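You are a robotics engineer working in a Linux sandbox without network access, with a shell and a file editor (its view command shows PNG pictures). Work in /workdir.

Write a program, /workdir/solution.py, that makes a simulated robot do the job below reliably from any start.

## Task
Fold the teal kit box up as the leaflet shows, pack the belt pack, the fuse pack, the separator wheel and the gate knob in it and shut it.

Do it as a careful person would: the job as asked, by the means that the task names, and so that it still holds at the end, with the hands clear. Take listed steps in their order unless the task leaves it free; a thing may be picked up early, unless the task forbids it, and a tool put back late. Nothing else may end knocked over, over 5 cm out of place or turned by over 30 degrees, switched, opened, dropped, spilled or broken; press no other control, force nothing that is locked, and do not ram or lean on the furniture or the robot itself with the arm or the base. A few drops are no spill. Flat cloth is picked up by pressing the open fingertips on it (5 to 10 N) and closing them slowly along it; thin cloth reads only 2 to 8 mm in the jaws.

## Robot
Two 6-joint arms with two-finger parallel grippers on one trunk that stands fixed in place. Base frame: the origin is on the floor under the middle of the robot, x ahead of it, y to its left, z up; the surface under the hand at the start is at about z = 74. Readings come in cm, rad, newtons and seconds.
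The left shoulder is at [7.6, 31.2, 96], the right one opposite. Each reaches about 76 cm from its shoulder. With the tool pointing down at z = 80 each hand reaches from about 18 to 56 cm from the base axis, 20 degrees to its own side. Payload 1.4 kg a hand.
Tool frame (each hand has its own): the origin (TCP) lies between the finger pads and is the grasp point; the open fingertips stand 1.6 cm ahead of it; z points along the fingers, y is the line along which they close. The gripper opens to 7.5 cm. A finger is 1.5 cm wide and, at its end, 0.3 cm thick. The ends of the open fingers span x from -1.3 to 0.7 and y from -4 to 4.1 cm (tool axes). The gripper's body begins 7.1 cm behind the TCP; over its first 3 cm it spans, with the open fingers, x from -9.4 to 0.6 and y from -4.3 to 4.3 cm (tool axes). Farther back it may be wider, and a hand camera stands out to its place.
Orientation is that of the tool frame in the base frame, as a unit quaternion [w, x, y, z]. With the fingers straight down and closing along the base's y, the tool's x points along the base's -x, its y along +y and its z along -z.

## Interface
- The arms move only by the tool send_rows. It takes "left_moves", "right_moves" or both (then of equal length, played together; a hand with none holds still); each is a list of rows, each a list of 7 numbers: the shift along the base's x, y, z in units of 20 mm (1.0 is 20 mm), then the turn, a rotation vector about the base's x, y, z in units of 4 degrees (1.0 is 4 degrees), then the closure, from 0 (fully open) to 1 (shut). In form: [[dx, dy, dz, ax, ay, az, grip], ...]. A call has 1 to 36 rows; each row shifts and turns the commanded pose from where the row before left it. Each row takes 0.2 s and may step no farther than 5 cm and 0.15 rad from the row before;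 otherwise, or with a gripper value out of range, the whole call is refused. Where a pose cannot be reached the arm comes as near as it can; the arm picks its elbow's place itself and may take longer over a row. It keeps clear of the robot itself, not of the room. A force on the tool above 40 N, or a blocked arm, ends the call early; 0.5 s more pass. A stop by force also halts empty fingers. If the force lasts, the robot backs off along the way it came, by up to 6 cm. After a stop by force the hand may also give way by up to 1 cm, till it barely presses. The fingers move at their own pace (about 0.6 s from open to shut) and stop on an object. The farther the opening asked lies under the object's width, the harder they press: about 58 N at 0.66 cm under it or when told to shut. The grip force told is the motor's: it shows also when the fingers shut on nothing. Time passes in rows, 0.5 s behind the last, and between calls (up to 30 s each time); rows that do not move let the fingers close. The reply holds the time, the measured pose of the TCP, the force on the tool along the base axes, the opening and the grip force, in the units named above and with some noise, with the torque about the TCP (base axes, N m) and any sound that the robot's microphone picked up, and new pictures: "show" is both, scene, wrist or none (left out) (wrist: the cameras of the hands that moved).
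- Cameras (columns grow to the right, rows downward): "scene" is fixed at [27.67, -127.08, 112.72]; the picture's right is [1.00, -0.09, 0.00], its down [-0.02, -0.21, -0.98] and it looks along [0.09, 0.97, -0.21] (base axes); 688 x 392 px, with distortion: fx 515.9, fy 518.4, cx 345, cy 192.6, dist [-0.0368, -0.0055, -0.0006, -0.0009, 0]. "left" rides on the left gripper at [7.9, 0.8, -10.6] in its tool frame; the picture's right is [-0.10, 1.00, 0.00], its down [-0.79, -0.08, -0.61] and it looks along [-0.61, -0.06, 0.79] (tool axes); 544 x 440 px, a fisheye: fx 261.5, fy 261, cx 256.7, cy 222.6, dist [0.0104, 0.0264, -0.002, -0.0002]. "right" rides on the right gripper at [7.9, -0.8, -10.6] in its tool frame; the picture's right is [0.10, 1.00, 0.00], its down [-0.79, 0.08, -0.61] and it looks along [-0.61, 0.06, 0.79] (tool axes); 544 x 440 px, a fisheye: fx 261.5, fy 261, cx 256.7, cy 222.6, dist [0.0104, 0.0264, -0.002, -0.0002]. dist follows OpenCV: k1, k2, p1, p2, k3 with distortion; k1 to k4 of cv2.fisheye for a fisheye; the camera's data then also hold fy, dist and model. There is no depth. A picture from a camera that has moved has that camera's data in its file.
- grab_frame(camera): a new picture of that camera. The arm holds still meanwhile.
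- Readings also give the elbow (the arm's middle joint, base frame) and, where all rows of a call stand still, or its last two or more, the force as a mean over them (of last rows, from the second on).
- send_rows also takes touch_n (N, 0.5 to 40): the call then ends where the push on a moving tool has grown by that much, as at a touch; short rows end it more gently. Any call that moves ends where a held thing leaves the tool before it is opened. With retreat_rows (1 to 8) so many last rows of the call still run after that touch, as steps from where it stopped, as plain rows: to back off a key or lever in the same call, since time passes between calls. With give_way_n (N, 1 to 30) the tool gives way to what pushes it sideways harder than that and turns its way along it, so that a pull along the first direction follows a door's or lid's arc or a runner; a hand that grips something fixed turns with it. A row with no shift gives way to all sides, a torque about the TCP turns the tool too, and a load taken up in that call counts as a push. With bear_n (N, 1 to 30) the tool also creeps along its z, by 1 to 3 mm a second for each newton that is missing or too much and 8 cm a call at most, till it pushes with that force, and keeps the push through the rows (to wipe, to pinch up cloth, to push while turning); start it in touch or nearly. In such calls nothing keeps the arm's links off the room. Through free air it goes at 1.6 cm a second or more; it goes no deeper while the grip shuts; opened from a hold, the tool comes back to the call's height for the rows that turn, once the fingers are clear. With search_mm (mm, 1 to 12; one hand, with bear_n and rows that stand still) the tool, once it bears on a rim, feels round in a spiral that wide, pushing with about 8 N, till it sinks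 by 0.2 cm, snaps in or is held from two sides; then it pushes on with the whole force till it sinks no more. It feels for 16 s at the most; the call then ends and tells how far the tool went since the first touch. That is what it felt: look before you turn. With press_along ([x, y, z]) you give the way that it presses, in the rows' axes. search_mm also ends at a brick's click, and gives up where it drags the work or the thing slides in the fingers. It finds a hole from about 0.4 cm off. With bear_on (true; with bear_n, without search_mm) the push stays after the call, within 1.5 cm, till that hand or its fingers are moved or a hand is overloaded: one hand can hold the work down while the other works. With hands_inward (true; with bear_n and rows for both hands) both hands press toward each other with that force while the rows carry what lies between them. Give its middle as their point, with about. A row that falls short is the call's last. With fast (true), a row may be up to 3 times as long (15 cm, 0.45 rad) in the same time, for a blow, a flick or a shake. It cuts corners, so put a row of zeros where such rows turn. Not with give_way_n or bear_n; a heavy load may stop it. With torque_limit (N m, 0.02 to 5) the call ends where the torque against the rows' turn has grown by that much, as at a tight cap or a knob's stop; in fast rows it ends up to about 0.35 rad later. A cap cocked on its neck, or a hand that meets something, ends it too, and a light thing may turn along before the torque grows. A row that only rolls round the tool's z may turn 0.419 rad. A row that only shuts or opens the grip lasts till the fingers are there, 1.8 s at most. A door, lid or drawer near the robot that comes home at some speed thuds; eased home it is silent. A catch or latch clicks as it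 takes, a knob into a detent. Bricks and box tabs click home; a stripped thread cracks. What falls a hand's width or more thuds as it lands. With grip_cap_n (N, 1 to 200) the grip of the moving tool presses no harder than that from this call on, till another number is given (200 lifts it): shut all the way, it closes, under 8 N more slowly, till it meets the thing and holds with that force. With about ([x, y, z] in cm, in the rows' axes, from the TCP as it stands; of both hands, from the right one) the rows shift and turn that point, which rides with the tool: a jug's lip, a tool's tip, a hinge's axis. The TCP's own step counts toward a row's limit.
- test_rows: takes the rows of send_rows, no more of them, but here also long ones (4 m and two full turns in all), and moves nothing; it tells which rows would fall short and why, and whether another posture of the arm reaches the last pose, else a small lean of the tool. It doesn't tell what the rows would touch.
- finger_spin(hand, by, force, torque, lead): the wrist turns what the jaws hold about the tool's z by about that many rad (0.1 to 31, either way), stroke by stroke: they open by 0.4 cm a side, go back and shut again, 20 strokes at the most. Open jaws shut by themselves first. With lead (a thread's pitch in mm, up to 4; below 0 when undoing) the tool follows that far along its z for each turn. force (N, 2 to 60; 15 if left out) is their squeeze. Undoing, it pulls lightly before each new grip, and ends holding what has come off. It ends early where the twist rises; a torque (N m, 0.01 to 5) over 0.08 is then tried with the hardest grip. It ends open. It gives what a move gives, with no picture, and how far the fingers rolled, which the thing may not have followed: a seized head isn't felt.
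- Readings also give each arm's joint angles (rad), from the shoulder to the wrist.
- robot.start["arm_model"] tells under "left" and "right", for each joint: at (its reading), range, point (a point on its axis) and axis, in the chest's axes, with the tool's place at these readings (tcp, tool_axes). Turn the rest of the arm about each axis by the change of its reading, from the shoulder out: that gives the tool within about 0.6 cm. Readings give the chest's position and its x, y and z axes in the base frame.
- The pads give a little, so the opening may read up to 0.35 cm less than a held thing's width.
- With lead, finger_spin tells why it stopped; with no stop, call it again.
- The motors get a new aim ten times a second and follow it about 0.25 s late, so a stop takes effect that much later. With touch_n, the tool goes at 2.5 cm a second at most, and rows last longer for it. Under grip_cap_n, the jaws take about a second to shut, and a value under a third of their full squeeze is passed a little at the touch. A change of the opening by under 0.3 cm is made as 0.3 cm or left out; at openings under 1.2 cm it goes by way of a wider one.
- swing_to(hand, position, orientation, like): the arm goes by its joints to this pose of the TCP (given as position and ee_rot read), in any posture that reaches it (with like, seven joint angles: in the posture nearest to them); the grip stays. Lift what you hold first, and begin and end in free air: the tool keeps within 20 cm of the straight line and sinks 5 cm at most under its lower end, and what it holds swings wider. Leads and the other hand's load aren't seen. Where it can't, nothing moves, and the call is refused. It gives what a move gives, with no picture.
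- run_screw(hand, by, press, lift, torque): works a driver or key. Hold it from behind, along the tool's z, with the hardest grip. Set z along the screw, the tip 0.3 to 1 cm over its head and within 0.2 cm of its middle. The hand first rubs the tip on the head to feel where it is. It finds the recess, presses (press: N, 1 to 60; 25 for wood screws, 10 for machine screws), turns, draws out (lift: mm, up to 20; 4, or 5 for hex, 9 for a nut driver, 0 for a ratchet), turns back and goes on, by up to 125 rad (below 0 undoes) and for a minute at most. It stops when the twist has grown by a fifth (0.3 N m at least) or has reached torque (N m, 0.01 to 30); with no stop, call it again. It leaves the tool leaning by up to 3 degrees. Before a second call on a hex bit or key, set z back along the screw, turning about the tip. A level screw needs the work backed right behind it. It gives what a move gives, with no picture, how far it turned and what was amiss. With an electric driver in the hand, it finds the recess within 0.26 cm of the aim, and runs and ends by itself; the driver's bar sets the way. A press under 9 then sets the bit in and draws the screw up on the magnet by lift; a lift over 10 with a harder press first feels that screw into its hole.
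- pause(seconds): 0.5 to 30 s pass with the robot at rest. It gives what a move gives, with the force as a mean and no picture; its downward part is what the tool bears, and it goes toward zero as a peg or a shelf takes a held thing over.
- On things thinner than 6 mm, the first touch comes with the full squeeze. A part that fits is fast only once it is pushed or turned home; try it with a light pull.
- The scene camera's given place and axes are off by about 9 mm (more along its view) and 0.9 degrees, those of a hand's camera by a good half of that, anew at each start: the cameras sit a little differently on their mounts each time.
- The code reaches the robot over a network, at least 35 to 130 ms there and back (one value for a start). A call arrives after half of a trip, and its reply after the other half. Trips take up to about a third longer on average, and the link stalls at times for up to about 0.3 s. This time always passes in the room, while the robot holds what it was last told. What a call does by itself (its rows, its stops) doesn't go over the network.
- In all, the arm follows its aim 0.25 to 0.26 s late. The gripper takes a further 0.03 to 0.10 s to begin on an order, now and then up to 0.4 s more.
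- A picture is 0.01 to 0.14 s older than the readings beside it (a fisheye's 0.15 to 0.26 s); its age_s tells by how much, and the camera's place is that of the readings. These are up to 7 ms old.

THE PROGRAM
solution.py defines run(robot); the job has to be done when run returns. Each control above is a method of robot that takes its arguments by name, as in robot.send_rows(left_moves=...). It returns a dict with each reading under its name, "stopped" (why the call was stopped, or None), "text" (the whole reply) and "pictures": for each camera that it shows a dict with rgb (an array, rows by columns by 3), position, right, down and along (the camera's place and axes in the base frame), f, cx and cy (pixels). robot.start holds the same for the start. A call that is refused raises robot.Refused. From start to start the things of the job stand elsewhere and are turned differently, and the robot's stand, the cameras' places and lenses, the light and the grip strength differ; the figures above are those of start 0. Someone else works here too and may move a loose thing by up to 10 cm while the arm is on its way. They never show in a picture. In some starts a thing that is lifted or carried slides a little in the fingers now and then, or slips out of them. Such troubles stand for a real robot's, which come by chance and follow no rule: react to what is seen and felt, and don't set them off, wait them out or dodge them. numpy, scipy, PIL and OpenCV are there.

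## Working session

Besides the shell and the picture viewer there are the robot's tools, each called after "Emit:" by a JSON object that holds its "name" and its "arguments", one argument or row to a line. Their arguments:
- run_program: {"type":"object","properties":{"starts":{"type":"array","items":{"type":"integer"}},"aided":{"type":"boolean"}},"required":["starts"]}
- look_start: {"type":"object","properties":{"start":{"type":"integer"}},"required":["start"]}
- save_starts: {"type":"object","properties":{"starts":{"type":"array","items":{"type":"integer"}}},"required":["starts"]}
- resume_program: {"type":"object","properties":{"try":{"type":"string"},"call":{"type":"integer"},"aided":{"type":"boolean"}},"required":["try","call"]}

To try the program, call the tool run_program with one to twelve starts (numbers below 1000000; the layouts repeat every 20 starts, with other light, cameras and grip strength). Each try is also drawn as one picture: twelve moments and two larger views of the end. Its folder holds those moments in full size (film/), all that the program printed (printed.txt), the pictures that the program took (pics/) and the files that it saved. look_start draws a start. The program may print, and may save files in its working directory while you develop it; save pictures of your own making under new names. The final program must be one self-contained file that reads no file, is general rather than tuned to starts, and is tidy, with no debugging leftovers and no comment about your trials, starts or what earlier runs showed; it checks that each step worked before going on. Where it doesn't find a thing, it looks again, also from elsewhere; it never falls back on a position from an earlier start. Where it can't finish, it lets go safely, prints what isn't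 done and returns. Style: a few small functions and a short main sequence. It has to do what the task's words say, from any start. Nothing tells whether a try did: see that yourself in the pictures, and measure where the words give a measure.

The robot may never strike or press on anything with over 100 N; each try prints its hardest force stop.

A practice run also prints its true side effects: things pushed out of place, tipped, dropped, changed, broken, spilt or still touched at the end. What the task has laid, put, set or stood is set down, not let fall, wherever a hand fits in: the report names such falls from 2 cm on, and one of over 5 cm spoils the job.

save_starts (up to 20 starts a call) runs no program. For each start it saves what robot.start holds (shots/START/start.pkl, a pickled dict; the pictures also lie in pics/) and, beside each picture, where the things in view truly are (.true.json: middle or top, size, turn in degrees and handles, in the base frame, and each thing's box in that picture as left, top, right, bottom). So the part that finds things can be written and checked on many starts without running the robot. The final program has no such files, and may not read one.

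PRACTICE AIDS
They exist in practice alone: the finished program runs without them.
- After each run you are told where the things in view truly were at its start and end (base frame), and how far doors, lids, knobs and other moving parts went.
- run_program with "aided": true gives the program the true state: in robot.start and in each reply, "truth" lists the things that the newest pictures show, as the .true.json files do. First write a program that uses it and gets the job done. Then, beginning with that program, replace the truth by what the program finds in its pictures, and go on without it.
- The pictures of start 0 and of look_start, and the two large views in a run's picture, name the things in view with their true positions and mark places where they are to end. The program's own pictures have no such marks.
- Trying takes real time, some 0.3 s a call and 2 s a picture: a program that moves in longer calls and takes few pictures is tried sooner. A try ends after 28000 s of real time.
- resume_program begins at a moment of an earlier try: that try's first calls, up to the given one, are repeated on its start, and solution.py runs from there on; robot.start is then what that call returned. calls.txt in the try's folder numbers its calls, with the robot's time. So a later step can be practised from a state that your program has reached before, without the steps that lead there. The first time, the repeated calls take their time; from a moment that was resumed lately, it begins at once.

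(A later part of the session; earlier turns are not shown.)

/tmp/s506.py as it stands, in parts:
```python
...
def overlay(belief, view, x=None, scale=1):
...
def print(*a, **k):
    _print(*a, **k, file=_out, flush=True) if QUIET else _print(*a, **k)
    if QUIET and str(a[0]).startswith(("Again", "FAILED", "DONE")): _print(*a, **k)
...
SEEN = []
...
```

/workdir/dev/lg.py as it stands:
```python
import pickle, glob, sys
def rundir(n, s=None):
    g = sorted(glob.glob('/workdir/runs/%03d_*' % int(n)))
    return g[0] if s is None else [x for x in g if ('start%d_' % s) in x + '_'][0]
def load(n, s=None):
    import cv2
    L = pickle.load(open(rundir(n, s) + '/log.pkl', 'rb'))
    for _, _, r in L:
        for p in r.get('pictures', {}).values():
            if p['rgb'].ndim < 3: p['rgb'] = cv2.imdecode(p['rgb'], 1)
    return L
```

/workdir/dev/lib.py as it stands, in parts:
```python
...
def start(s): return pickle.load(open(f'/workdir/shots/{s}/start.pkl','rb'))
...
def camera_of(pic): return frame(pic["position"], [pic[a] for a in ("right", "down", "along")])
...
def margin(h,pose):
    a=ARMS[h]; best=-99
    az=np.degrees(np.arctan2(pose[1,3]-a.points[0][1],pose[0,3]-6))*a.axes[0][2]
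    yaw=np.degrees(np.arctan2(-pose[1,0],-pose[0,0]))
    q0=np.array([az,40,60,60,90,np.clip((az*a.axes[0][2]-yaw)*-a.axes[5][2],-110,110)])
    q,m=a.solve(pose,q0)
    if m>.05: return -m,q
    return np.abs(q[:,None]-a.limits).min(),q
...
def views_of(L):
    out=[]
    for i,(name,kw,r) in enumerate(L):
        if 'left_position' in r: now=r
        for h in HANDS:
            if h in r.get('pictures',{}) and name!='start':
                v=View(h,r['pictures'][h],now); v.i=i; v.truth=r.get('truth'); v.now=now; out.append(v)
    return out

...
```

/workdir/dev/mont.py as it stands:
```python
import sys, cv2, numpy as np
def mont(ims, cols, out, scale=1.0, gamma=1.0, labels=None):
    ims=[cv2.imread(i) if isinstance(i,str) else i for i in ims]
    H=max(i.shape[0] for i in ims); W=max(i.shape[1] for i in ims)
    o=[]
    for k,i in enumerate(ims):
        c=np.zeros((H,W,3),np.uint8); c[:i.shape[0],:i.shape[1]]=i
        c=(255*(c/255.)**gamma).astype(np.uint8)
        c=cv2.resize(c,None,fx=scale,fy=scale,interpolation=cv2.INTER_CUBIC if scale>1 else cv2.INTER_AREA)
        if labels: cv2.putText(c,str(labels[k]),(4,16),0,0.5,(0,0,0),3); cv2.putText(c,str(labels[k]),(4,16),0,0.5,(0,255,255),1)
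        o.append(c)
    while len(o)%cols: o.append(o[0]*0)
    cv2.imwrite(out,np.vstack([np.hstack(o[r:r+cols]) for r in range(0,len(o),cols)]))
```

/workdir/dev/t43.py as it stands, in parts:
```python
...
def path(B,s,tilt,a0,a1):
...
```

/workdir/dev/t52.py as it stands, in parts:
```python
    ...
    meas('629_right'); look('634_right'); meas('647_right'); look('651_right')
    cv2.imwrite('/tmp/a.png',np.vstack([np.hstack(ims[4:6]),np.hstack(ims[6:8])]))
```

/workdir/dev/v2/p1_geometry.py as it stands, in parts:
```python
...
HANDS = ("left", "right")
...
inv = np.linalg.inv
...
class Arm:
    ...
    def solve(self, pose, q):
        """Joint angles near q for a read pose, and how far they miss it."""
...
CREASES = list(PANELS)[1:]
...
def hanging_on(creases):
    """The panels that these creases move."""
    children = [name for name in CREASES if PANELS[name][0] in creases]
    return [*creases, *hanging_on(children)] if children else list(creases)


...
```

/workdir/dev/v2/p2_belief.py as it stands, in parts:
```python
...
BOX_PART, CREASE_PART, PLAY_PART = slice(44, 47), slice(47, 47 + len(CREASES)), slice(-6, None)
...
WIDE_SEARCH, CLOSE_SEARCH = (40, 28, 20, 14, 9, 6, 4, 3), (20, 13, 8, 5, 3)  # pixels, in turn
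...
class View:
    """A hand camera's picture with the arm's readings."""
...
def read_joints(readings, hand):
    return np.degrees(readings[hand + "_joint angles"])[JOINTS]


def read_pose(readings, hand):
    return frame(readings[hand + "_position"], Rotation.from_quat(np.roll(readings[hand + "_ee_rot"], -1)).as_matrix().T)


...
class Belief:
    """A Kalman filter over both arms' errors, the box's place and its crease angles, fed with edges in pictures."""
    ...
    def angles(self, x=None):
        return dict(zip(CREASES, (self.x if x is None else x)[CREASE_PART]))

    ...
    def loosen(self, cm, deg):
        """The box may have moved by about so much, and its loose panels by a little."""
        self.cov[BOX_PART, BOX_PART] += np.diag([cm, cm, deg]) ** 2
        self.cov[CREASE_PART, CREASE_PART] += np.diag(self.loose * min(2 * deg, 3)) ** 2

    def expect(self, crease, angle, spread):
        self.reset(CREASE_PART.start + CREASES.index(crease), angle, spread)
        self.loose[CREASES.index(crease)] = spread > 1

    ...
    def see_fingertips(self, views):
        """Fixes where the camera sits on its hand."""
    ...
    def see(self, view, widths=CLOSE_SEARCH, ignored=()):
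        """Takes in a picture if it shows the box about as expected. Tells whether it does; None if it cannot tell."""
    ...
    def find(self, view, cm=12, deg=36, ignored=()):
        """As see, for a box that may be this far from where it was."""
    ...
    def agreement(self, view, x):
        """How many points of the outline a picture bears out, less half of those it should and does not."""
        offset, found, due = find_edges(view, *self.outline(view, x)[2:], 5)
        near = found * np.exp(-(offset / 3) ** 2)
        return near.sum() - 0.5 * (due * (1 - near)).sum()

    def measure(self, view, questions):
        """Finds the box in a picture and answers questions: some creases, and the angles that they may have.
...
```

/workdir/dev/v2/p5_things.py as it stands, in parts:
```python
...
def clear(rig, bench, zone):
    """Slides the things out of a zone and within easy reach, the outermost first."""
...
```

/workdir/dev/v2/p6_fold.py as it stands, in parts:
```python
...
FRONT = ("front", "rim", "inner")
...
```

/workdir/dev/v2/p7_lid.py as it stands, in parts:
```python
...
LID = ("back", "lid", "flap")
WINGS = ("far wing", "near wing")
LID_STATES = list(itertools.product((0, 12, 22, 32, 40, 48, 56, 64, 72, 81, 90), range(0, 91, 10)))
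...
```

```bash
cd /workdir/dev; cat > rp.py <<'E'
"""Offline replay helpers for runs of the final build."""
from lib import *
import json, sys
from PIL import Image
class Replay:
    def __init__(s, run, st):
        s.run=run; S=start(st); s.B=Belief(S); s.ims=[]
        s.mount={h:inv(read_pose(S,h))@camera_of(S['pictures'][h]) for h in HANDS}
        s.names=[os.path.basename(f)[:-4] for f in sorted(glob.glob(f'/workdir/runs/{run}/pics/*.png'))][3:]
    def view(s,n):
        name=next(x for x in s.names if int(x[:3])==n); h=name.split('_')[1]
        pic=json.load(open(f'/workdir/runs/{s.run}/pics/{name}.json')); pic['rgb']=np.array(Image.open(f'/workdir/runs/{s.run}/pics/{name}.png').convert('RGB'))
        tool=camera_of(pic)@inv(s.mount[h]); m,q=margin(h,tool); q,m=s.B.arms[h].solve(tool,q)
        if m>.1: print('IK miss',n,m)
        return View(h,pic,{h+'_joint angles':np.radians(np.insert(q,2,0)),h+'_position':tool[:3,3],h+'_ee_rot':np.roll(Rotation.from_matrix(tool[:3,:3]).as_quat(),1)})
    def survey(s):
        B=s.B; views=[s.view(int(n[:3])) for n in s.names[:12]]
        for h in HANDS: B.see_fingertips([v for v in views if v.hand==h])
        first=next(v for v in views[5:]+views[:5] if B.find(v,21,76))
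        for v in views:
            if v is not first: B.see(v,WIDE_SEARCH)
        s.show('survey')
    def show(s,t):
        B=s.B; sd=dict(zip(CREASES,np.sqrt(np.diag(B.cov))[CREASE_PART]))
        print(t,B.place,' '.join(f"{k} {B.angles()[k]:.0f}~{sd[k]:.0f}" for k in LID+WINGS),SEEN[-4:]); SEEN.clear()
    def look(s,n):
        s.B.loosen(.3,.7); v=s.view(n); print(s.B.see(v,WIDE_SEARCH),end=' '); s.show(n); s.ims.append(overlay(s.B,v))
    def meas(s,n,q):
        s.B.loosen(1,2); v=s.view(n); print(s.B.measure(v,q),end=' '); s.show(n); s.ims.append(overlay(s.B,v))
    def lid(s,n,flap=False):
        s.meas(n,[(LID,[(90,90,90)]+[(*x,s.B.angles()['flap']) for x in LID_STATES])]+[(['flap'],np.c_[-24:130:6])]*flap)
    def wing(s,n,w): s.meas(n,[([w],np.c_[-24:130:6])])
    def sheet(s,k=4,f=.8,sel=None):
        ims=[cv2.resize(i,None,fx=f,fy=f) for j,i in enumerate(s.ims) if sel is None or j in sel]
        while len(ims)%k: ims.append(ims[0]*0)
        cv2.imwrite('/tmp/a.png',np.vstack([np.hstack(ims[i:i+k]) for i in range(0,len(ims),k)]))
E
cat > t53.py <<'E'
from rp import *
R=Replay('085_start132',132); R.survey(); B=R.B
for c in CREASES:
    if c not in hanging_on(['back']): B.expect(c,90,0.5 if c in FRONT or 'front' in c else 3)
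B.x[BOX_PART]=38,-4,0; B.loosen(3,4)
for n in 439,443,446: R.look(n)
for n,a in zip(LID,(43,13,0)): B.expect(n,a,8)
R.ims=[]
R.lid(488,True); R.look(492); B.x[BOX_PART]=42,-13,22; B.loosen(1,3); R.look(499)
for w,a,b,c,d in (("far wing",503,511,525,529),("far wing",533,540,553,557),("far wing",561,567,580,584),("near wing",588,595,608,613)):
    R.look(a); R.look(b)
    for n,x in zip(("back","lid",w),(43,13,100)): B.expect(n,x,8)
    R.lid(c); R.wing(d,w)
R.sheet(5,.72)
E
sleep 5; python3 t53.py
```

```text
survey [ 44.7   -9.33 -13.84] back 0~0 lid -0~0 flap 0~0 far wing 0~0 near wing -0~0 ['237/238', '247/259', '256/252', '213/213']
True 439 [37.88 -4.33  0.94] back -0~0 lid -0~0 flap 0~0 far wing 0~0 near wing -0~0 ['280/337']
True 443 [37.66 -4.16  0.74] back -0~0 lid -0~0 flap 0~0 far wing 0~0 near wing -0~0 ['221/222']
True 446 [37.76 -4.15  0.4 ] back -0~0 lid -0~0 flap 0~0 far wing 0~0 near wing -0~0 ['194/208']
True 488 [38.18 -3.89  1.3 ] back 39~2 lid 13~3 flap 5~4 far wing 0~0 near wing -0~0 ['175/212', '264/319']
True 492 [37.85 -4.13  1.2 ] back 36~1 lid 19~1 flap -1~3 far wing 0~0 near wing -0~0 ['263/307']
True 499 [ 42.01 -13.01  21.08] back 37~1 lid 19~1 flap -8~2 far wing 0~0 near wing -0~0 ['243/285']
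True 503 [ 41.87 -12.81  20.84] back 37~1 lid 18~2 flap -8~2 far wing -0~0 near wing -0~0 ['177/163']
True 511 [ 41.89 -12.83  20.72] back 37~1 lid 18~1 flap -10~1 far wing -0~0 near wing -0~0 ['239/253']
True 525 [ 41.84 -12.35  19.82] back 43~1 lid 13~2 flap -17~2 far wing 94~1 near wing -0~0 ['153/143', '204/194']
True 529 [ 41.87 -12.26  19.66] back 44~1 lid 11~1 flap -18~1 far wing 94~1 near wing -0~0 ['216/202', '246/236']
True 533 [ 41.83 -12.42  19.54] back 44~1 lid 11~1 flap -18~1 far wing 95~1 near wing -0~0 ['182/175']
True 540 [ 41.83 -12.56  19.58] back 45~1 lid 10~1 flap -19~0 far wing 96~1 near wing 0~0 ['328/369']
True 553 [ 41.45 -12.39  20.25] back 45~1 lid 14~2 flap -19~2 far wing 94~1 near wing 0~0 ['147/141', '200/192']
True 557 [ 41.49 -12.31  20.16] back 45~1 lid 13~1 flap -18~1 far wing 94~1 near wing 0~0 ['216/206', '247/240']
True 561 [ 41.45 -12.44  20.05] back 45~1 lid 13~1 flap -18~2 far wing 95~1 near wing 0~0 ['179/169']
True 567 [ 41.54 -12.41  20.18] back 43~1 lid 16~1 flap -21~1 far wing 96~1 near wing 0~0 ['367/399']
True 580 [ 41.05 -12.36  20.12] back 43~1 lid 13~2 flap -20~2 far wing 94~1 near wing 0~0 ['140/138', '191/189']
True 584 [ 40.97 -12.31  19.98] back 43~1 lid 13~1 flap -18~1 far wing 94~1 near wing 0~0 ['189/229', '229/262']
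True 588 [ 41.01 -12.48  19.8 ] back 44~1 lid 12~1 flap -18~2 far wing 95~1 near wing 0~0 ['175/173']
True 595 [ 41.03 -12.31  20.16] back 43~1 lid 13~1 flap -20~1 far wing 95~2 near wing 0~0 ['189/195']
True 608 [ 40.86 -12.26  21.08] back 39~1 lid 18~2 flap -19~2 far wing 94~1 near wing 97~1 ['147/140', '199/191']
True 613 [ 40.96 -12.08  20.9 ] back 39~1 lid 16~1 flap -16~1 far wing 95~1 near wing 93~0 ['237/225', '270/241']
```

View /tmp/a.png

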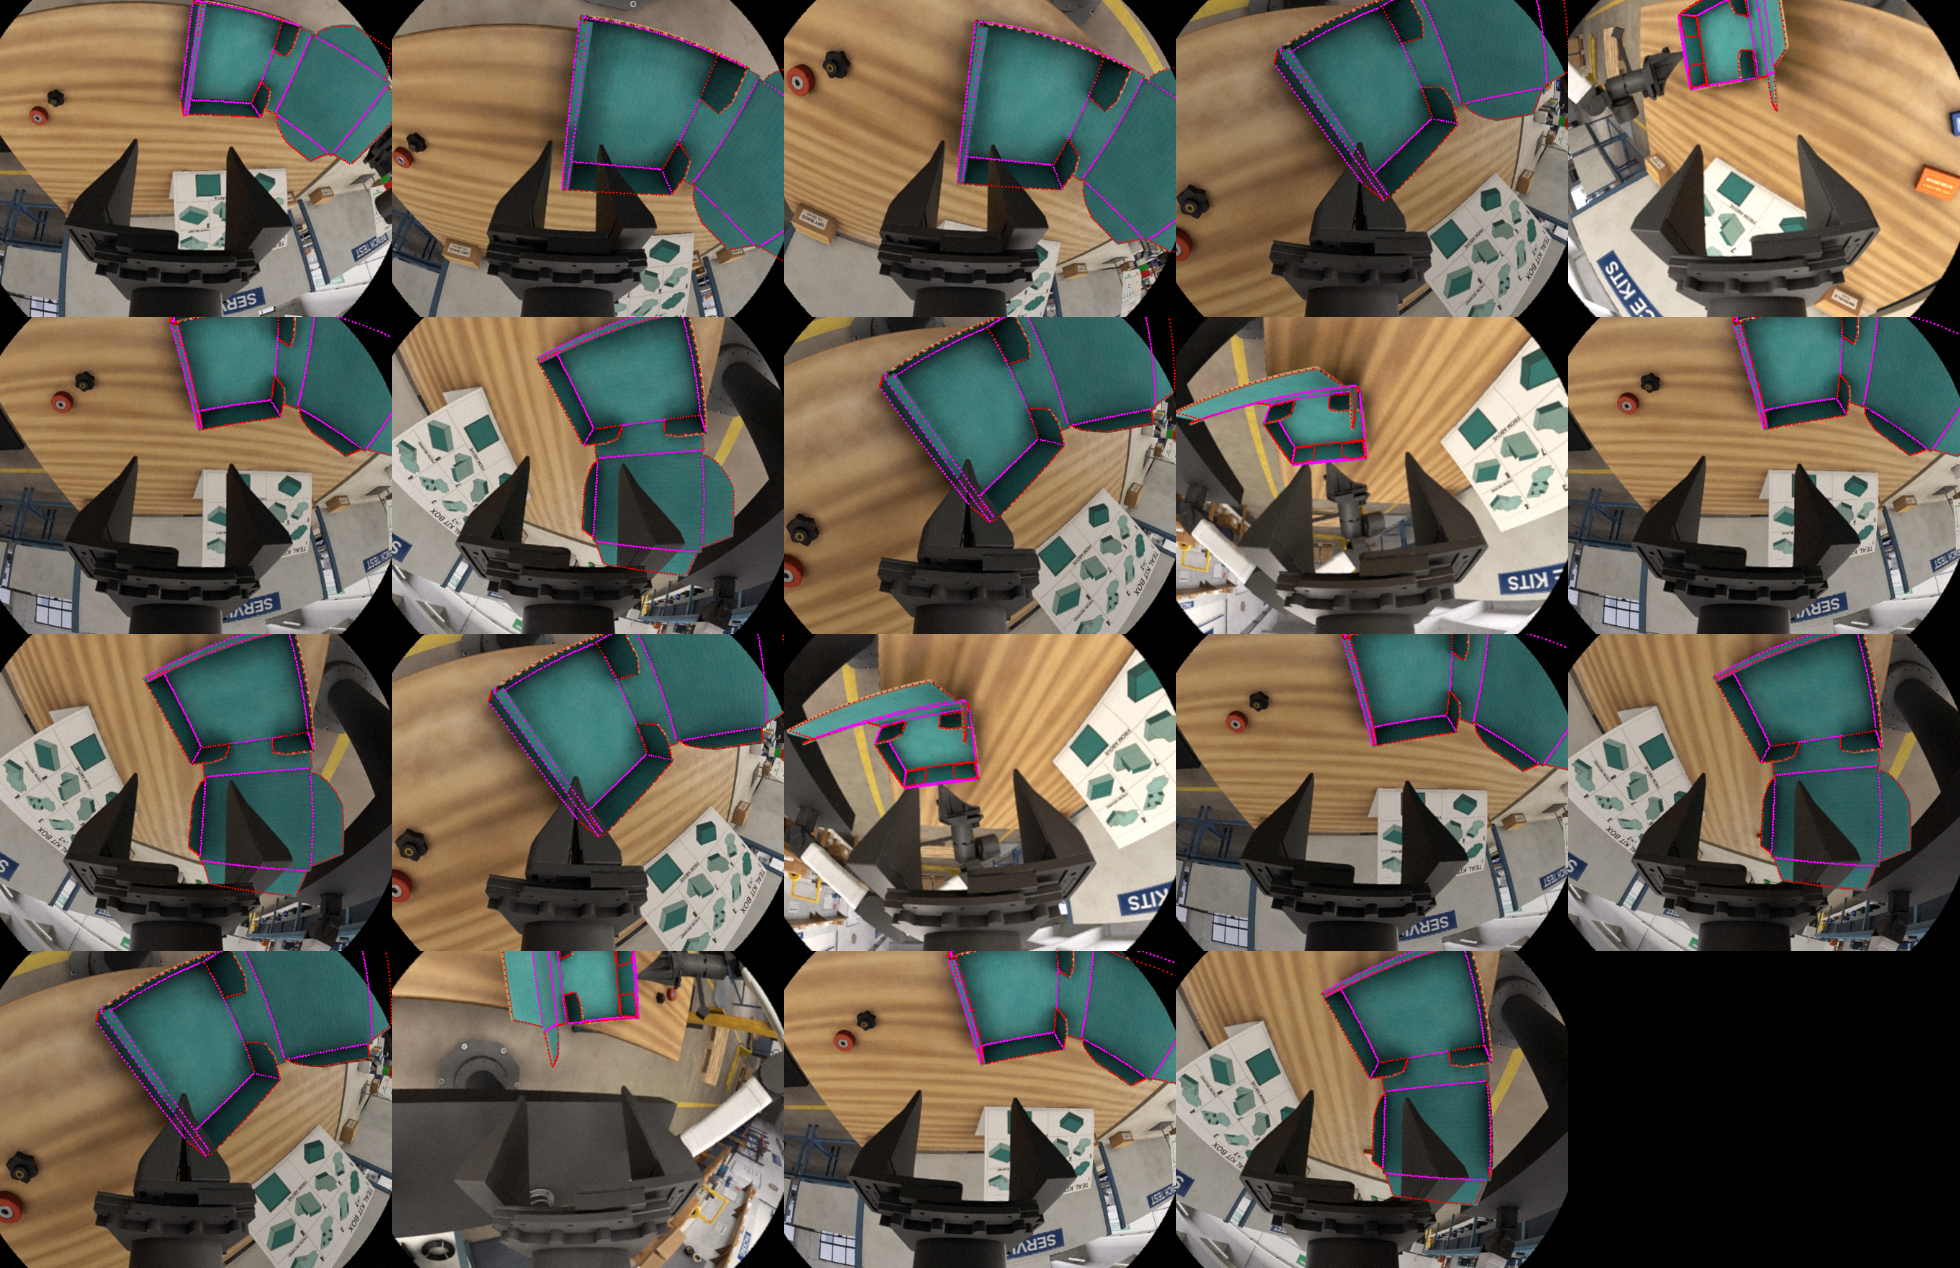

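```bash
cd /workdir/dev; cat > t54.py <<'E'
from rp import *
import copy
R=Replay('085_start132',132); R.survey(); B=R.B
for c in CREASES:
    if c not in hanging_on(['back']): B.expect(c,90,0.5 if c in FRONT or 'front' in c else 3)
B.x[BOX_PART]=38,-4,0; B.loosen(3,4)
for n in 439,443,446: R.look(n)
for n,a in zip(LID,(43,13,0)): B.expect(n,a,8)
B.loosen(1,2); v=R.view(488); B.see(v,WIDE_SEARCH,hanging_on(LID))
fi=CREASE_PART.start+CREASES.index('flap')
for back,lid in (32,20),(40,10),(40,20),(48,10),(48,0):
    x=B.x.copy(); x[fi-2:fi]=back,lid; out=[]
    for a in range(-24,130,6): x[fi]=a; out.append(round(B.agreement(v,x)))
    print(back,lid,out, 'best',-24+6*np.argmax(out))
base=copy.deepcopy(B)
for f in 42,60,90:
    R.B=B=copy.deepcopy(base); print('forced',f)
    for n,a in zip(LID,(40,10,f)): B.expect(n,a,6)
    B.see(v); R.look(492); B.x[BOX_PART]=42,-13,22; B.loosen(1,3); R.look(499)
    for w,a,b,c,d in (("far wing",503,511,525,529),("far wing",533,540,553,557),("far wing",561,567,580,584),("near wing",588,595,608,613)):
        R.look(a); R.look(b)
        for n,x in zip(("back","lid",w),(43,13,100)): B.expect(n,x,8)
        R.lid(c); R.wing(d,w)
E
python3 t54.py | cut -c1-170 | grep -v "^True \(503\|511\|533\|561\|588\|595\|49\|44\|43\)"
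```

```text
survey [ 44.7   -9.33 -13.84] back 0~0 lid -0~0 flap 0~0 far wing 0~0 near wing -0~0 ['237/238', '247/259', '256/252', '213/213']
32 20 [195, 195, 196, 197, 200, 206, 213, 216, 213, 209, 205, 203, 201, 200, 199, 201, 195, 191, 189, 189, 190, 172, 145, 143, 144, 145] best 18
40 10 [203, 205, 205, 210, 220, 231, 235, 238, 235, 233, 228, 217, 212, 211, 209, 208, 205, 203, 201, 197, 198, 198, 169, 155, 153, 153] best 18
40 20 [214, 212, 205, 200, 198, 196, 196, 196, 197, 201, 206, 208, 198, 189, 187, 185, 186, 185, 183, 186, 161, 146, 146, 145, 145, 144] best -24
48 10 [195, 186, 179, 177, 176, 175, 175, 175, 175, 175, 177, 184, 189, 180, 168, 166, 167, 166, 167, 165, 166, 139, 125, 125, 124, 123] best -24
48 0 [201, 202, 204, 211, 226, 232, 236, 237, 234, 232, 232, 225, 212, 208, 207, 203, 203, 202, 199, 194, 193, 195, 169, 156, 152, 150] best 18
forced 42
True 525 [ 41.84 -12.36  19.81] back 42~1 lid 13~2 flap 42~5 far wing 94~1 near wing -0~0 ['153/143', '195/200']
True 529 [ 41.84 -12.29  19.67] back 44~1 lid 10~1 flap 51~1 far wing 93~1 near wing -0~0 ['201/204', '238/238']
True 540 [ 41.69 -12.08  19.44] back 42~1 lid 9~2 flap 54~1 far wing 95~1 near wing -0~0 ['260/340']
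True 553 [ 41.42 -12.39  20.17] back 45~1 lid 13~2 flap 51~2 far wing 94~1 near wing -0~0 ['147/142', '190/200']
True 557 [ 41.49 -12.32  20.15] back 45~1 lid 12~1 flap 48~1 far wing 93~1 near wing -0~0 ['205/205', '236/239']
True 567 [ 41.56 -12.62  20.  ] back 42~1 lid 9~1 flap 40~1 far wing 95~1 near wing -0~0 ['319/419']
True 580 [ 41.05 -12.36  20.11] back 43~1 lid 13~2 flap 40~6 far wing 94~1 near wing -0~0 ['140/140', '182/192']
True 584 [ 40.97 -12.29  19.98] back 43~1 lid 11~1 flap 49~1 far wing 93~1 near wing 0~0 ['185/233', '221/264']
True 608 [ 40.8  -12.25  21.11] back 42~1 lid 12~2 flap 52~2 far wing 93~1 near wing 98~1 ['147/140', '191/199']
True 613 [ 40.91 -12.06  20.88] back 40~1 lid 14~1 flap 48~1 far wing 94~1 near wing 93~0 ['226/229', '258/243']
forced 60
True 525 [ 41.84 -12.38  19.78] back 42~1 lid 14~2 flap 44~4 far wing 94~1 near wing -0~0 ['153/144', '196/200']
True 529 [ 41.83 -12.33  19.63] back 44~1 lid 10~1 flap 51~1 far wing 93~1 near wing -0~0 ['202/204', '237/238']
True 540 [ 41.68 -12.12  19.4 ] back 42~1 lid 9~2 flap 54~1 far wing 95~1 near wing -0~0 ['270/342']
True 553 [ 41.4  -12.42  20.14] back 45~1 lid 13~2 flap 51~2 far wing 94~1 near wing -0~0 ['147/142', '190/200']
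True 557 [ 41.48 -12.36  20.11] back 45~1 lid 12~1 flap 48~1 far wing 93~1 near wing -0~0 ['205/205', '236/239']
True 567 [ 41.55 -12.64  19.98] back 42~1 lid 9~1 flap 40~1 far wing 95~1 near wing -0~0 ['320/419']
True 580 [ 41.04 -12.38  20.08] back 43~1 lid 13~2 flap 40~6 far wing 94~1 near wing -0~0 ['140/140', '182/194']
True 584 [ 40.95 -12.33  19.94] back 43~1 lid 12~1 flap 49~1 far wing 93~1 near wing -0~0 ['185/232', '221/264']
True 608 [ 40.8  -12.27  21.08] back 42~1 lid 12~2 flap 53~2 far wing 93~1 near wing 98~1 ['148/140', '191/199']
True 613 [ 40.9  -12.09  20.84] back 40~1 lid 14~1 flap 48~1 far wing 94~1 near wing 93~0 ['227/229', '259/245']
forced 90
True 525 [ 41.87 -12.35  19.81] back 42~1 lid 14~2 flap 92~1 far wing 94~1 near wing -0~0 ['153/143', '194/198']
True 529 [ 41.8  -12.31  19.64] back 44~1 lid 12~1 flap 90~1 far wing 94~1 near wing -0~0 ['186/210', '222/245']
True 540 [ 41.71 -12.35  19.24] back 41~1 lid 9~2 flap 89~2 far wing 95~1 near wing -0~0 ['250/312']
True 553 [ 41.42 -12.38  20.2 ] back 45~1 lid 14~2 flap 90~1 far wing 94~1 near wing -0~0 ['147/142', '190/196']
True 557 [ 41.45 -12.31  20.12] back 45~1 lid 14~1 flap 89~1 far wing 94~1 near wing -0~0 ['187/211', '219/248']
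True 567 [ 41.42 -12.26  19.83] back 42~1 lid 11~1 flap 87~2 far wing 95~1 near wing -0~0 ['257/346']
True 580 [ 41.06 -12.34  20.08] back 43~1 lid 13~2 flap 90~2 far wing 95~1 near wing -0~0 ['140/138', '182/193']
True 584 [ 40.93 -12.31  19.96] back 43~1 lid 13~1 flap 85~1 far wing 94~1 near wing -0~0 ['163/236', '206/270']
True 608 [ 40.88 -12.24  21.05] back 38~1 lid 18~2 flap 90~1 far wing 94~1 near wing 96~1 ['147/140', '191/196']
True 613 [ 40.96 -12.05  20.85] back 39~1 lid 17~1 flap 89~1 far wing 95~1 near wing 93~0 ['209/233', '249/247']
```

```bash
cd /workdir; ls; ls dev | head -100; wc -l solution.py dev/p*.py; cmp solution.py dev/v2/solution.py && echo same
```

```text
dev
pics
runs
shots
solution.py
start0
all.py
base.py
bench53.pkl
cal53.pkl
calib.pkl
cam.py
dall.sh
dbg.py
dry.py
e1.py
e10.py
e11.py
e12.py
e13.py
e14.py
e15.py
e16.py
e17.py
e18.py
e19.py
e2.py
e20.py
e21.py
e22.py
e23.py
e24.py
e25.py
e26.py
e27.py
e28.py
e29.py
e3.py
e30.py
e31.py
e32.py
e33.py
e34.py
e35.py
e36.py
e37.py
e38.py
e39.py
e4.py
e40.py
e41.py
e42.py
e43.py
e44.py
e45.py
e46.py
e47.py
e5.py
e6.py
e7.py
e8.py
e9.py
ed.py
errmodel.py
film.py
final.py
flatfit.py
lg.py
lib.py
lifts.py
median.npy
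mk.py
mont.py
old
old_p2.txt
opt.py
outline.py
p1_geometry.py
p2_belief.py
p3_rig.py
p4_bench.py
p5_things.py
p6_fold.py
p7_lid.py
p8_main.py
pr.sh
probe.pkl
rp.py
show.py
t1.py
t10.py
t11.py
t12.py
t13.py
t14.py
t15.py
t16.py
t17.py
t18.py
t19.py
t2.py
t20.py
t21.py
t22.py
t23.py
t24.py
  1620 solution.py
   258 dev/p1_geometry.py
   226 dev/p2_belief.py
   211 dev/p3_rig.py
   131 dev/p4_bench.py
   208 dev/p5_things.py
   397 dev/p6_fold.py
   187 dev/p7_lid.py
    46 dev/p8_main.py
  3284 total
same
```

```bash
cd /workdir/dev; cat p7_lid.py p8_main.py
```

```text
# ---------------------------------------------------------------- the lid

LID = ("back", "lid", "flap")
WINGS = ("far wing", "near wing")
LID_STATES = list(itertools.product((0, 12, 22, 32, 40, 48, 56, 64, 72, 81, 90), range(0, 91, 10)))
RIM_HOLD = hand_at((0, -7.2, 5.7), -35, (0, -35))
BACKSTOP = hand_at((0, 9.6, -CARD), 0, (0, 12))
# Where in the blank the fingers' end pinches a panel, with the hand's yaw and lean.
PINCHES = {"flap": ((0, 31.2), 0, 0), "far wing": ((12.6, 24.9), 0, 15), "near wing": ((-12.6, 24.9), 180, -8)}
# For each crease: the panel to pinch, and the angles of back wall, lid and panel when bent and when let go.
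BENDS = {"back": ("flap", (90, 38, -54), (43, 13, 0)),
         "far wing": ("far wing", (48, 16, 162), (43, 13, 100)),
         "near wing": ("near wing", (48, 16, 162), (43, 13, 100)),
         "flap": ("flap", (24, 0, 105), (24, 10, 55))}


def on_panel(name, v, off, back, lid, flap=0):
    """Height and place along the box of the point of a panel that is at v in the flat blank and `off` its inside."""
    return apply(panel_poses({"back": back, "lid": lid, "flap": flap})[name], (0, v, off))[1:]


def behind(back, lid, out=0):
    """The left hand's shut fingers behind the lid: a wedge under its end while it is low, then farther down on it."""
    lean = np.interp(back + lid, (15, 65, 180), (58, 32, 24))
    slope = max(back + lid, 107 - lean)
    v, z = on_panel("lid", 28.96, 0, back, lid) - polar(np.interp(back + lid, (75, 120), (3.5, 8)), slope) + polar(0.4, slope - 90)
    return hand_at((0, v + out, max(z, 1.5)), 0, (-5, lean))


def pinched(panel, back, lid, angle, drawn=0):
    """The left hand's pose as it pinches the lid's flap or a wing from above, or is drawn back from there."""
    (u, v), yaw, lean = PINCHES[panel]
    pose = panel_poses({"back": back, "lid": lid, panel: angle})[panel] @ shift(u, v, 0) @ turn(X, -90)
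    return pose @ hand_at((0, 0, 0), yaw, (lean, 0)) @ shift(0, 0, -drawn)


def tilt(rig):
    """How steeply the lid stands."""
    return rig.angle("back") + rig.angle("lid")


def pinch_flat_lid(rig):
    """Tips the flat lid's flap up off the bench and pinches it. Gives the angles that the lid then has."""
    flap = Flap("left", (0, 28.96), (0, 1), 4.59, 12)
    enter(rig, "left", flap.at(flap.length + 1, 0), OPEN)
    hold(rig, "right", hand_at((0, 18, CARD), 0, (0, -25)), 24, 5 * flap.out)
    if rig.angle("flap") < 14:
        flap.lift(rig)
    flap.stand(rig)
    pose = pinched("flap", 0, 0, 65)
    rig.play("left", [(pose @ shift(0, -gap / 2, 0), closure(gap), 0 * Z) for gap in (6.5, 5, 3.5, 2, 1)], 2)
    rig.go("left", pose, grip=SHUT, grip_cap_n=30)
    note(rig, f"pinched {rig.now['left_grip_width']}", ["left"], cam="right")  # dbg
    rig.belief.expect("flap", 65, 5)
    rig.park("right")
    hold(rig, "right", RIM_HOLD, 12)
    return 0, 0, 65


def pinch_raised_lid(rig, panel):
    """Pinches the flap or a wing of the raised lid. Gives the angles that the lid then has."""
    hold(rig, "right", RIM_HOLD, 12)
    enter(rig, "left", pinched(panel, *map(rig.angle, ("back", "lid", panel)), 6), OPEN)
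    angles = [*map(rig.angle, ("back", "lid", panel))]
    rig.go("left", pinched(panel, *angles, 6), pinched(panel, *angles), grip=closure(4.5), speed=5)
    note(rig, "astride", ["left"], cam="left scene")  # dbg
    rig.go("left", pinched(panel, *angles), grip=SHUT, grip_cap_n=50)
    note(rig, f"pinched {rig.now['left_grip_width']}", ["left"], cam="left")  # dbg
    return angles


def fold_aloft(rig, crease):
    """Folds the back wall, a wing or the flap: the left hand turns the card that it pinches, the right one holds the box."""
    panel, bent, rest = BENDS[crease]
    start = pinch_flat_lid(rig) if crease == "back" else pinch_raised_lid(rig, panel)
    if rig.now["left_grip_width"] < 0.12:
        raise Amiss("the fingers missed the card")
    rig.go("left", *[pinched(panel, *angles) for angles in np.linspace(start, bent, 13)], speed=4)
    note(rig, "bent", ["left"], cam="left right scene")  # dbg
    rig.wait(8)
    rig.go("left", *[pinched(panel, *angles) for angles in np.linspace(bent, rest, 6)], speed=4)
    rig.go("left", *[pinched(panel, *rest)] * 4, grip=closure(3), grip_cap_n=200)
    rig.go("left", pinched(panel, *rest, 6), speed=5)
    note(rig, "released", ["left"], cam="left right")  # dbg
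    for name, angle in zip(("back", "lid", panel), rest):
        rig.belief.expect(name, angle, 8)
    rig.park("left", "right")


def push_lid(rig, back, lid):
    """Pushes the lid from behind, from where it stands to these angles."""
    now = rig.angle("back"), max(rig.angle("lid"), 0)
    start = behind(*now, 5 if rig.angle("flap") > 30 else 9)
    rig.go("left", shift(0, 0, max(0, 10 - apply(start, TIP)[2])) @ start, start, grip=SHUT)
    way = np.linspace(now, (back, max(lid, now[1])), 9)
    rig.go("left", *[behind(*angles) for angles in way], speed=4, push=[0 * Y] + [-1.5 * Y] * 8)
    note(rig, "pushed", ["left"], cam="right")  # dbg


def raise_back(rig):
    """Pushes the back wall up from ajar. It springs back about half way, with the lid standing on it."""
    hold(rig, "right", RIM_HOLD, 12)
    push_lid(rig, 88, 40)
    rig.wait(5)
    rig.go("left", behind(75, 32), behind(62, 26), behind(45, 18, 2), behind(45, 18, 9), speed=6)
    rig.park("left", "right")


def jaws(upper, lower, up=0):
    """The right hand's pose and closure with its fingers' ends at two points (v, z) of the box's middle plane."""
    v, z = np.subtract(upper, lower)
    gap = min(np.hypot(v, z) - 0.3, 7.5)
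    return finger_at((0, *upper), 0, (0, -np.degrees(np.arctan2(z, v))), 1, gap) @ shift(0, 0, -up), closure(gap)


def corner(lid, flap, on_lid, on_flap, ahead):
    """Points on the outside of the lid and of its flap, so far from the crease between them."""
    return (on_panel("lid", 28.96 - on_lid, -0.25, 90, lid) + (ahead, 0),
            on_panel("flap", 28.96 + on_flap, -0.3, 90, lid, flap) + (ahead, 0))


def tuck_flap(rig):
    """Brings the lid down, bends its flap in behind the front wall and presses it home."""
    hold(rig, "right", RIM_HOLD, 12)
    push_lid(rig, 90, 48)
    rig.go("right", shift(0, -3, 1.5) @ RIM_HOLD, hand_at((0, -15, 10), 0, (0, -25)), speed=6)
    rig.go("left", behind(90, 55), behind(90, 66), speed=3, push=-Z)
    note(rig, "down", ["left"], cam="right")  # dbg
    first = corner(65, rig.angle("flap") + 8, 2.6, 2.3, -0.5)
    rig.go("right", hand_at((0, -14, 16), 0, (0, -25)), jaws(*first, up=4)[0], grip=jaws(*first)[1], speed=6)
    rig.go("right", jaws(*first)[0], speed=3)
    note(rig, "touch", ["right"], cam="right left", side=1)  # dbg
    rig.go("left", shift(0, 2, 2.5) @ behind(90, 64), *[shift(0, v, z) @ BACKSTOP for v, z in ((2, 10), (0.7, 2), (0, 0.8))], speed=6)
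    rig.press("left", BACKSTOP, 12)
    note(rig, "corner", cam="right left")  # dbg
    ahead = rig.tip("left")[1] - 9.1
    upper, lower = corner(64, 116, 3.5, 2.7, ahead)
    for push in 2, 3, 4, 5:
        rig.play("right", [(*jaws(upper, lower), push * Y)], 2)
        note(rig, "in", ["right"], cam="right left", side=1)  # dbg
        if rig.tip("right", 1)[1] > upper[0] - 0.3:
            break
    upper, lower = corner(81, 106, 3.3, 2.3, ahead)
    rig.play("right", [(*jaws(*corner(74, 114, 3.5, 2.5, ahead)), push * Y - Z), (*jaws(upper, lower), (push - 1) * Y - Z)], 2)
    note(rig, "tucked", ["right"], cam="right left scene", side=1)  # dbg
    home = (ahead - 3.8, 5.6), (ahead - 11.4, 4)
    rig.play("right", [(*jaws(upper, (ahead + v, 6.4)), -Z) for v in (-7.4, -8.4, -9.6, -10.8)] + [(*jaws(*home), -3 * Z)], 2)
    note(rig, "home", ["right"], cam="right left", side=1)  # dbg
    rig.go("right", jaws(*home, 7)[0], speed=3)
    rig.go("left", *[shift(0, v, z) @ BACKSTOP for v, z in ((0, 0.5), (3, 2), (5, 12))], speed=4)
    rig.park("left", "right")


def inspect_lid(rig, panel=None):
    """Measures the box's place and the angles of back wall and lid, and that of the flap or a wing."""
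    states = [(90, 90, 90)] + [(*state, rig.angle("flap")) for state in LID_STATES]
    question = [panel], np.c_[-24:130:6]
    inspect(rig, "right", (2, -8), [(LID, states)] + [question] * (panel == "flap"), 22)
    if panel in WINGS:
        inspect(rig, "right", (9, -2), [question], 20, 80)


def fold_back(rig, bench):
    """Folds the back wall up, so that the lid stays well raised."""
    def work(_):
        bring_box(rig, bench, 38, -4)
        if tilt(rig) < 12:
            fold_aloft(rig, "back")
        else:
            raise_back(rig)

    repeat(rig, lambda: tilt(rig) > 46, work, lambda: inspect_lid(rig, "flap"), "the back wall does not stay up")


def fold_on_lid(rig, bench, crease, place, least):
    """Folds a wing or the flap, with the box at a place that suits it, so that it stays at the least angle or more."""
    def work(_):
        bring_box(rig, bench, *place)
        fold_aloft(rig, crease)

    def check():
        inspect_lid(rig, crease)
        fold_back(rig, bench)  # again, if the work has pressed it down

    repeat(rig, lambda: rig.angle(crease) > least, work, check, f"the {crease} does not stay folded")


# ---------------------------------------------------------------- the job

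def fold_up(rig, bench):
    """The leaflet's steps in their order, but for the last. The box is slid to where the hands reach each crease."""
    fold(rig, bench, "far side", (bench.far, -11.5), (84, 108))
    fold(rig, bench, "near side", (bench.near, -11.5), (84, 108))
    for half, place in ("near", (bench.near, -11.5)), ("far", (bench.far, -9)):
        for end in "back", "front":
            fold(rig, bench, f"{half} {end} ear", place, (72, 112))
    lock_front(rig, bench)
    fold_back(rig, bench)
    for wing in WINGS:
        fold_on_lid(rig, bench, wing, (min(bench.near + 0.5, 42), -13, 22), 89)
    fold_on_lid(rig, bench, "flap", (38, -4), 38)


def shut(rig):
    repeat(rig, lambda: min(map(rig.angle, LID)) > 82, lambda _: tuck_flap(rig), lambda: inspect_lid(rig), "the lid does not stay shut")


def job(rig, bench):  # dbg
    fold_up(rig, bench)  # dbg
    for name in THINGS:  # dbg
        pack(rig, bench, name)  # dbg
        mark(rig, bench, name[:4])  # dbg
    shut(rig)  # dbg


def run(robot):
    rig = Rig(robot)
    left = ["fold the box", *(f"pack the {name}" for name in THINGS), "shut the lid"]
    try:
        bench = survey(rig)
        fold_up(rig, bench)
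        left.pop(0)
        for name in THINGS:
            pack(rig, bench, name)
            left.pop(0)
        shut(rig)
        print("The box is folded, packed and shut.")
    except Exception as why:
        print(f"Giving up: {why}. Not done: {', '.join(left)}.")
        with contextlib.suppress(Failed, robot.Refused):
            rig.withdraw()
```

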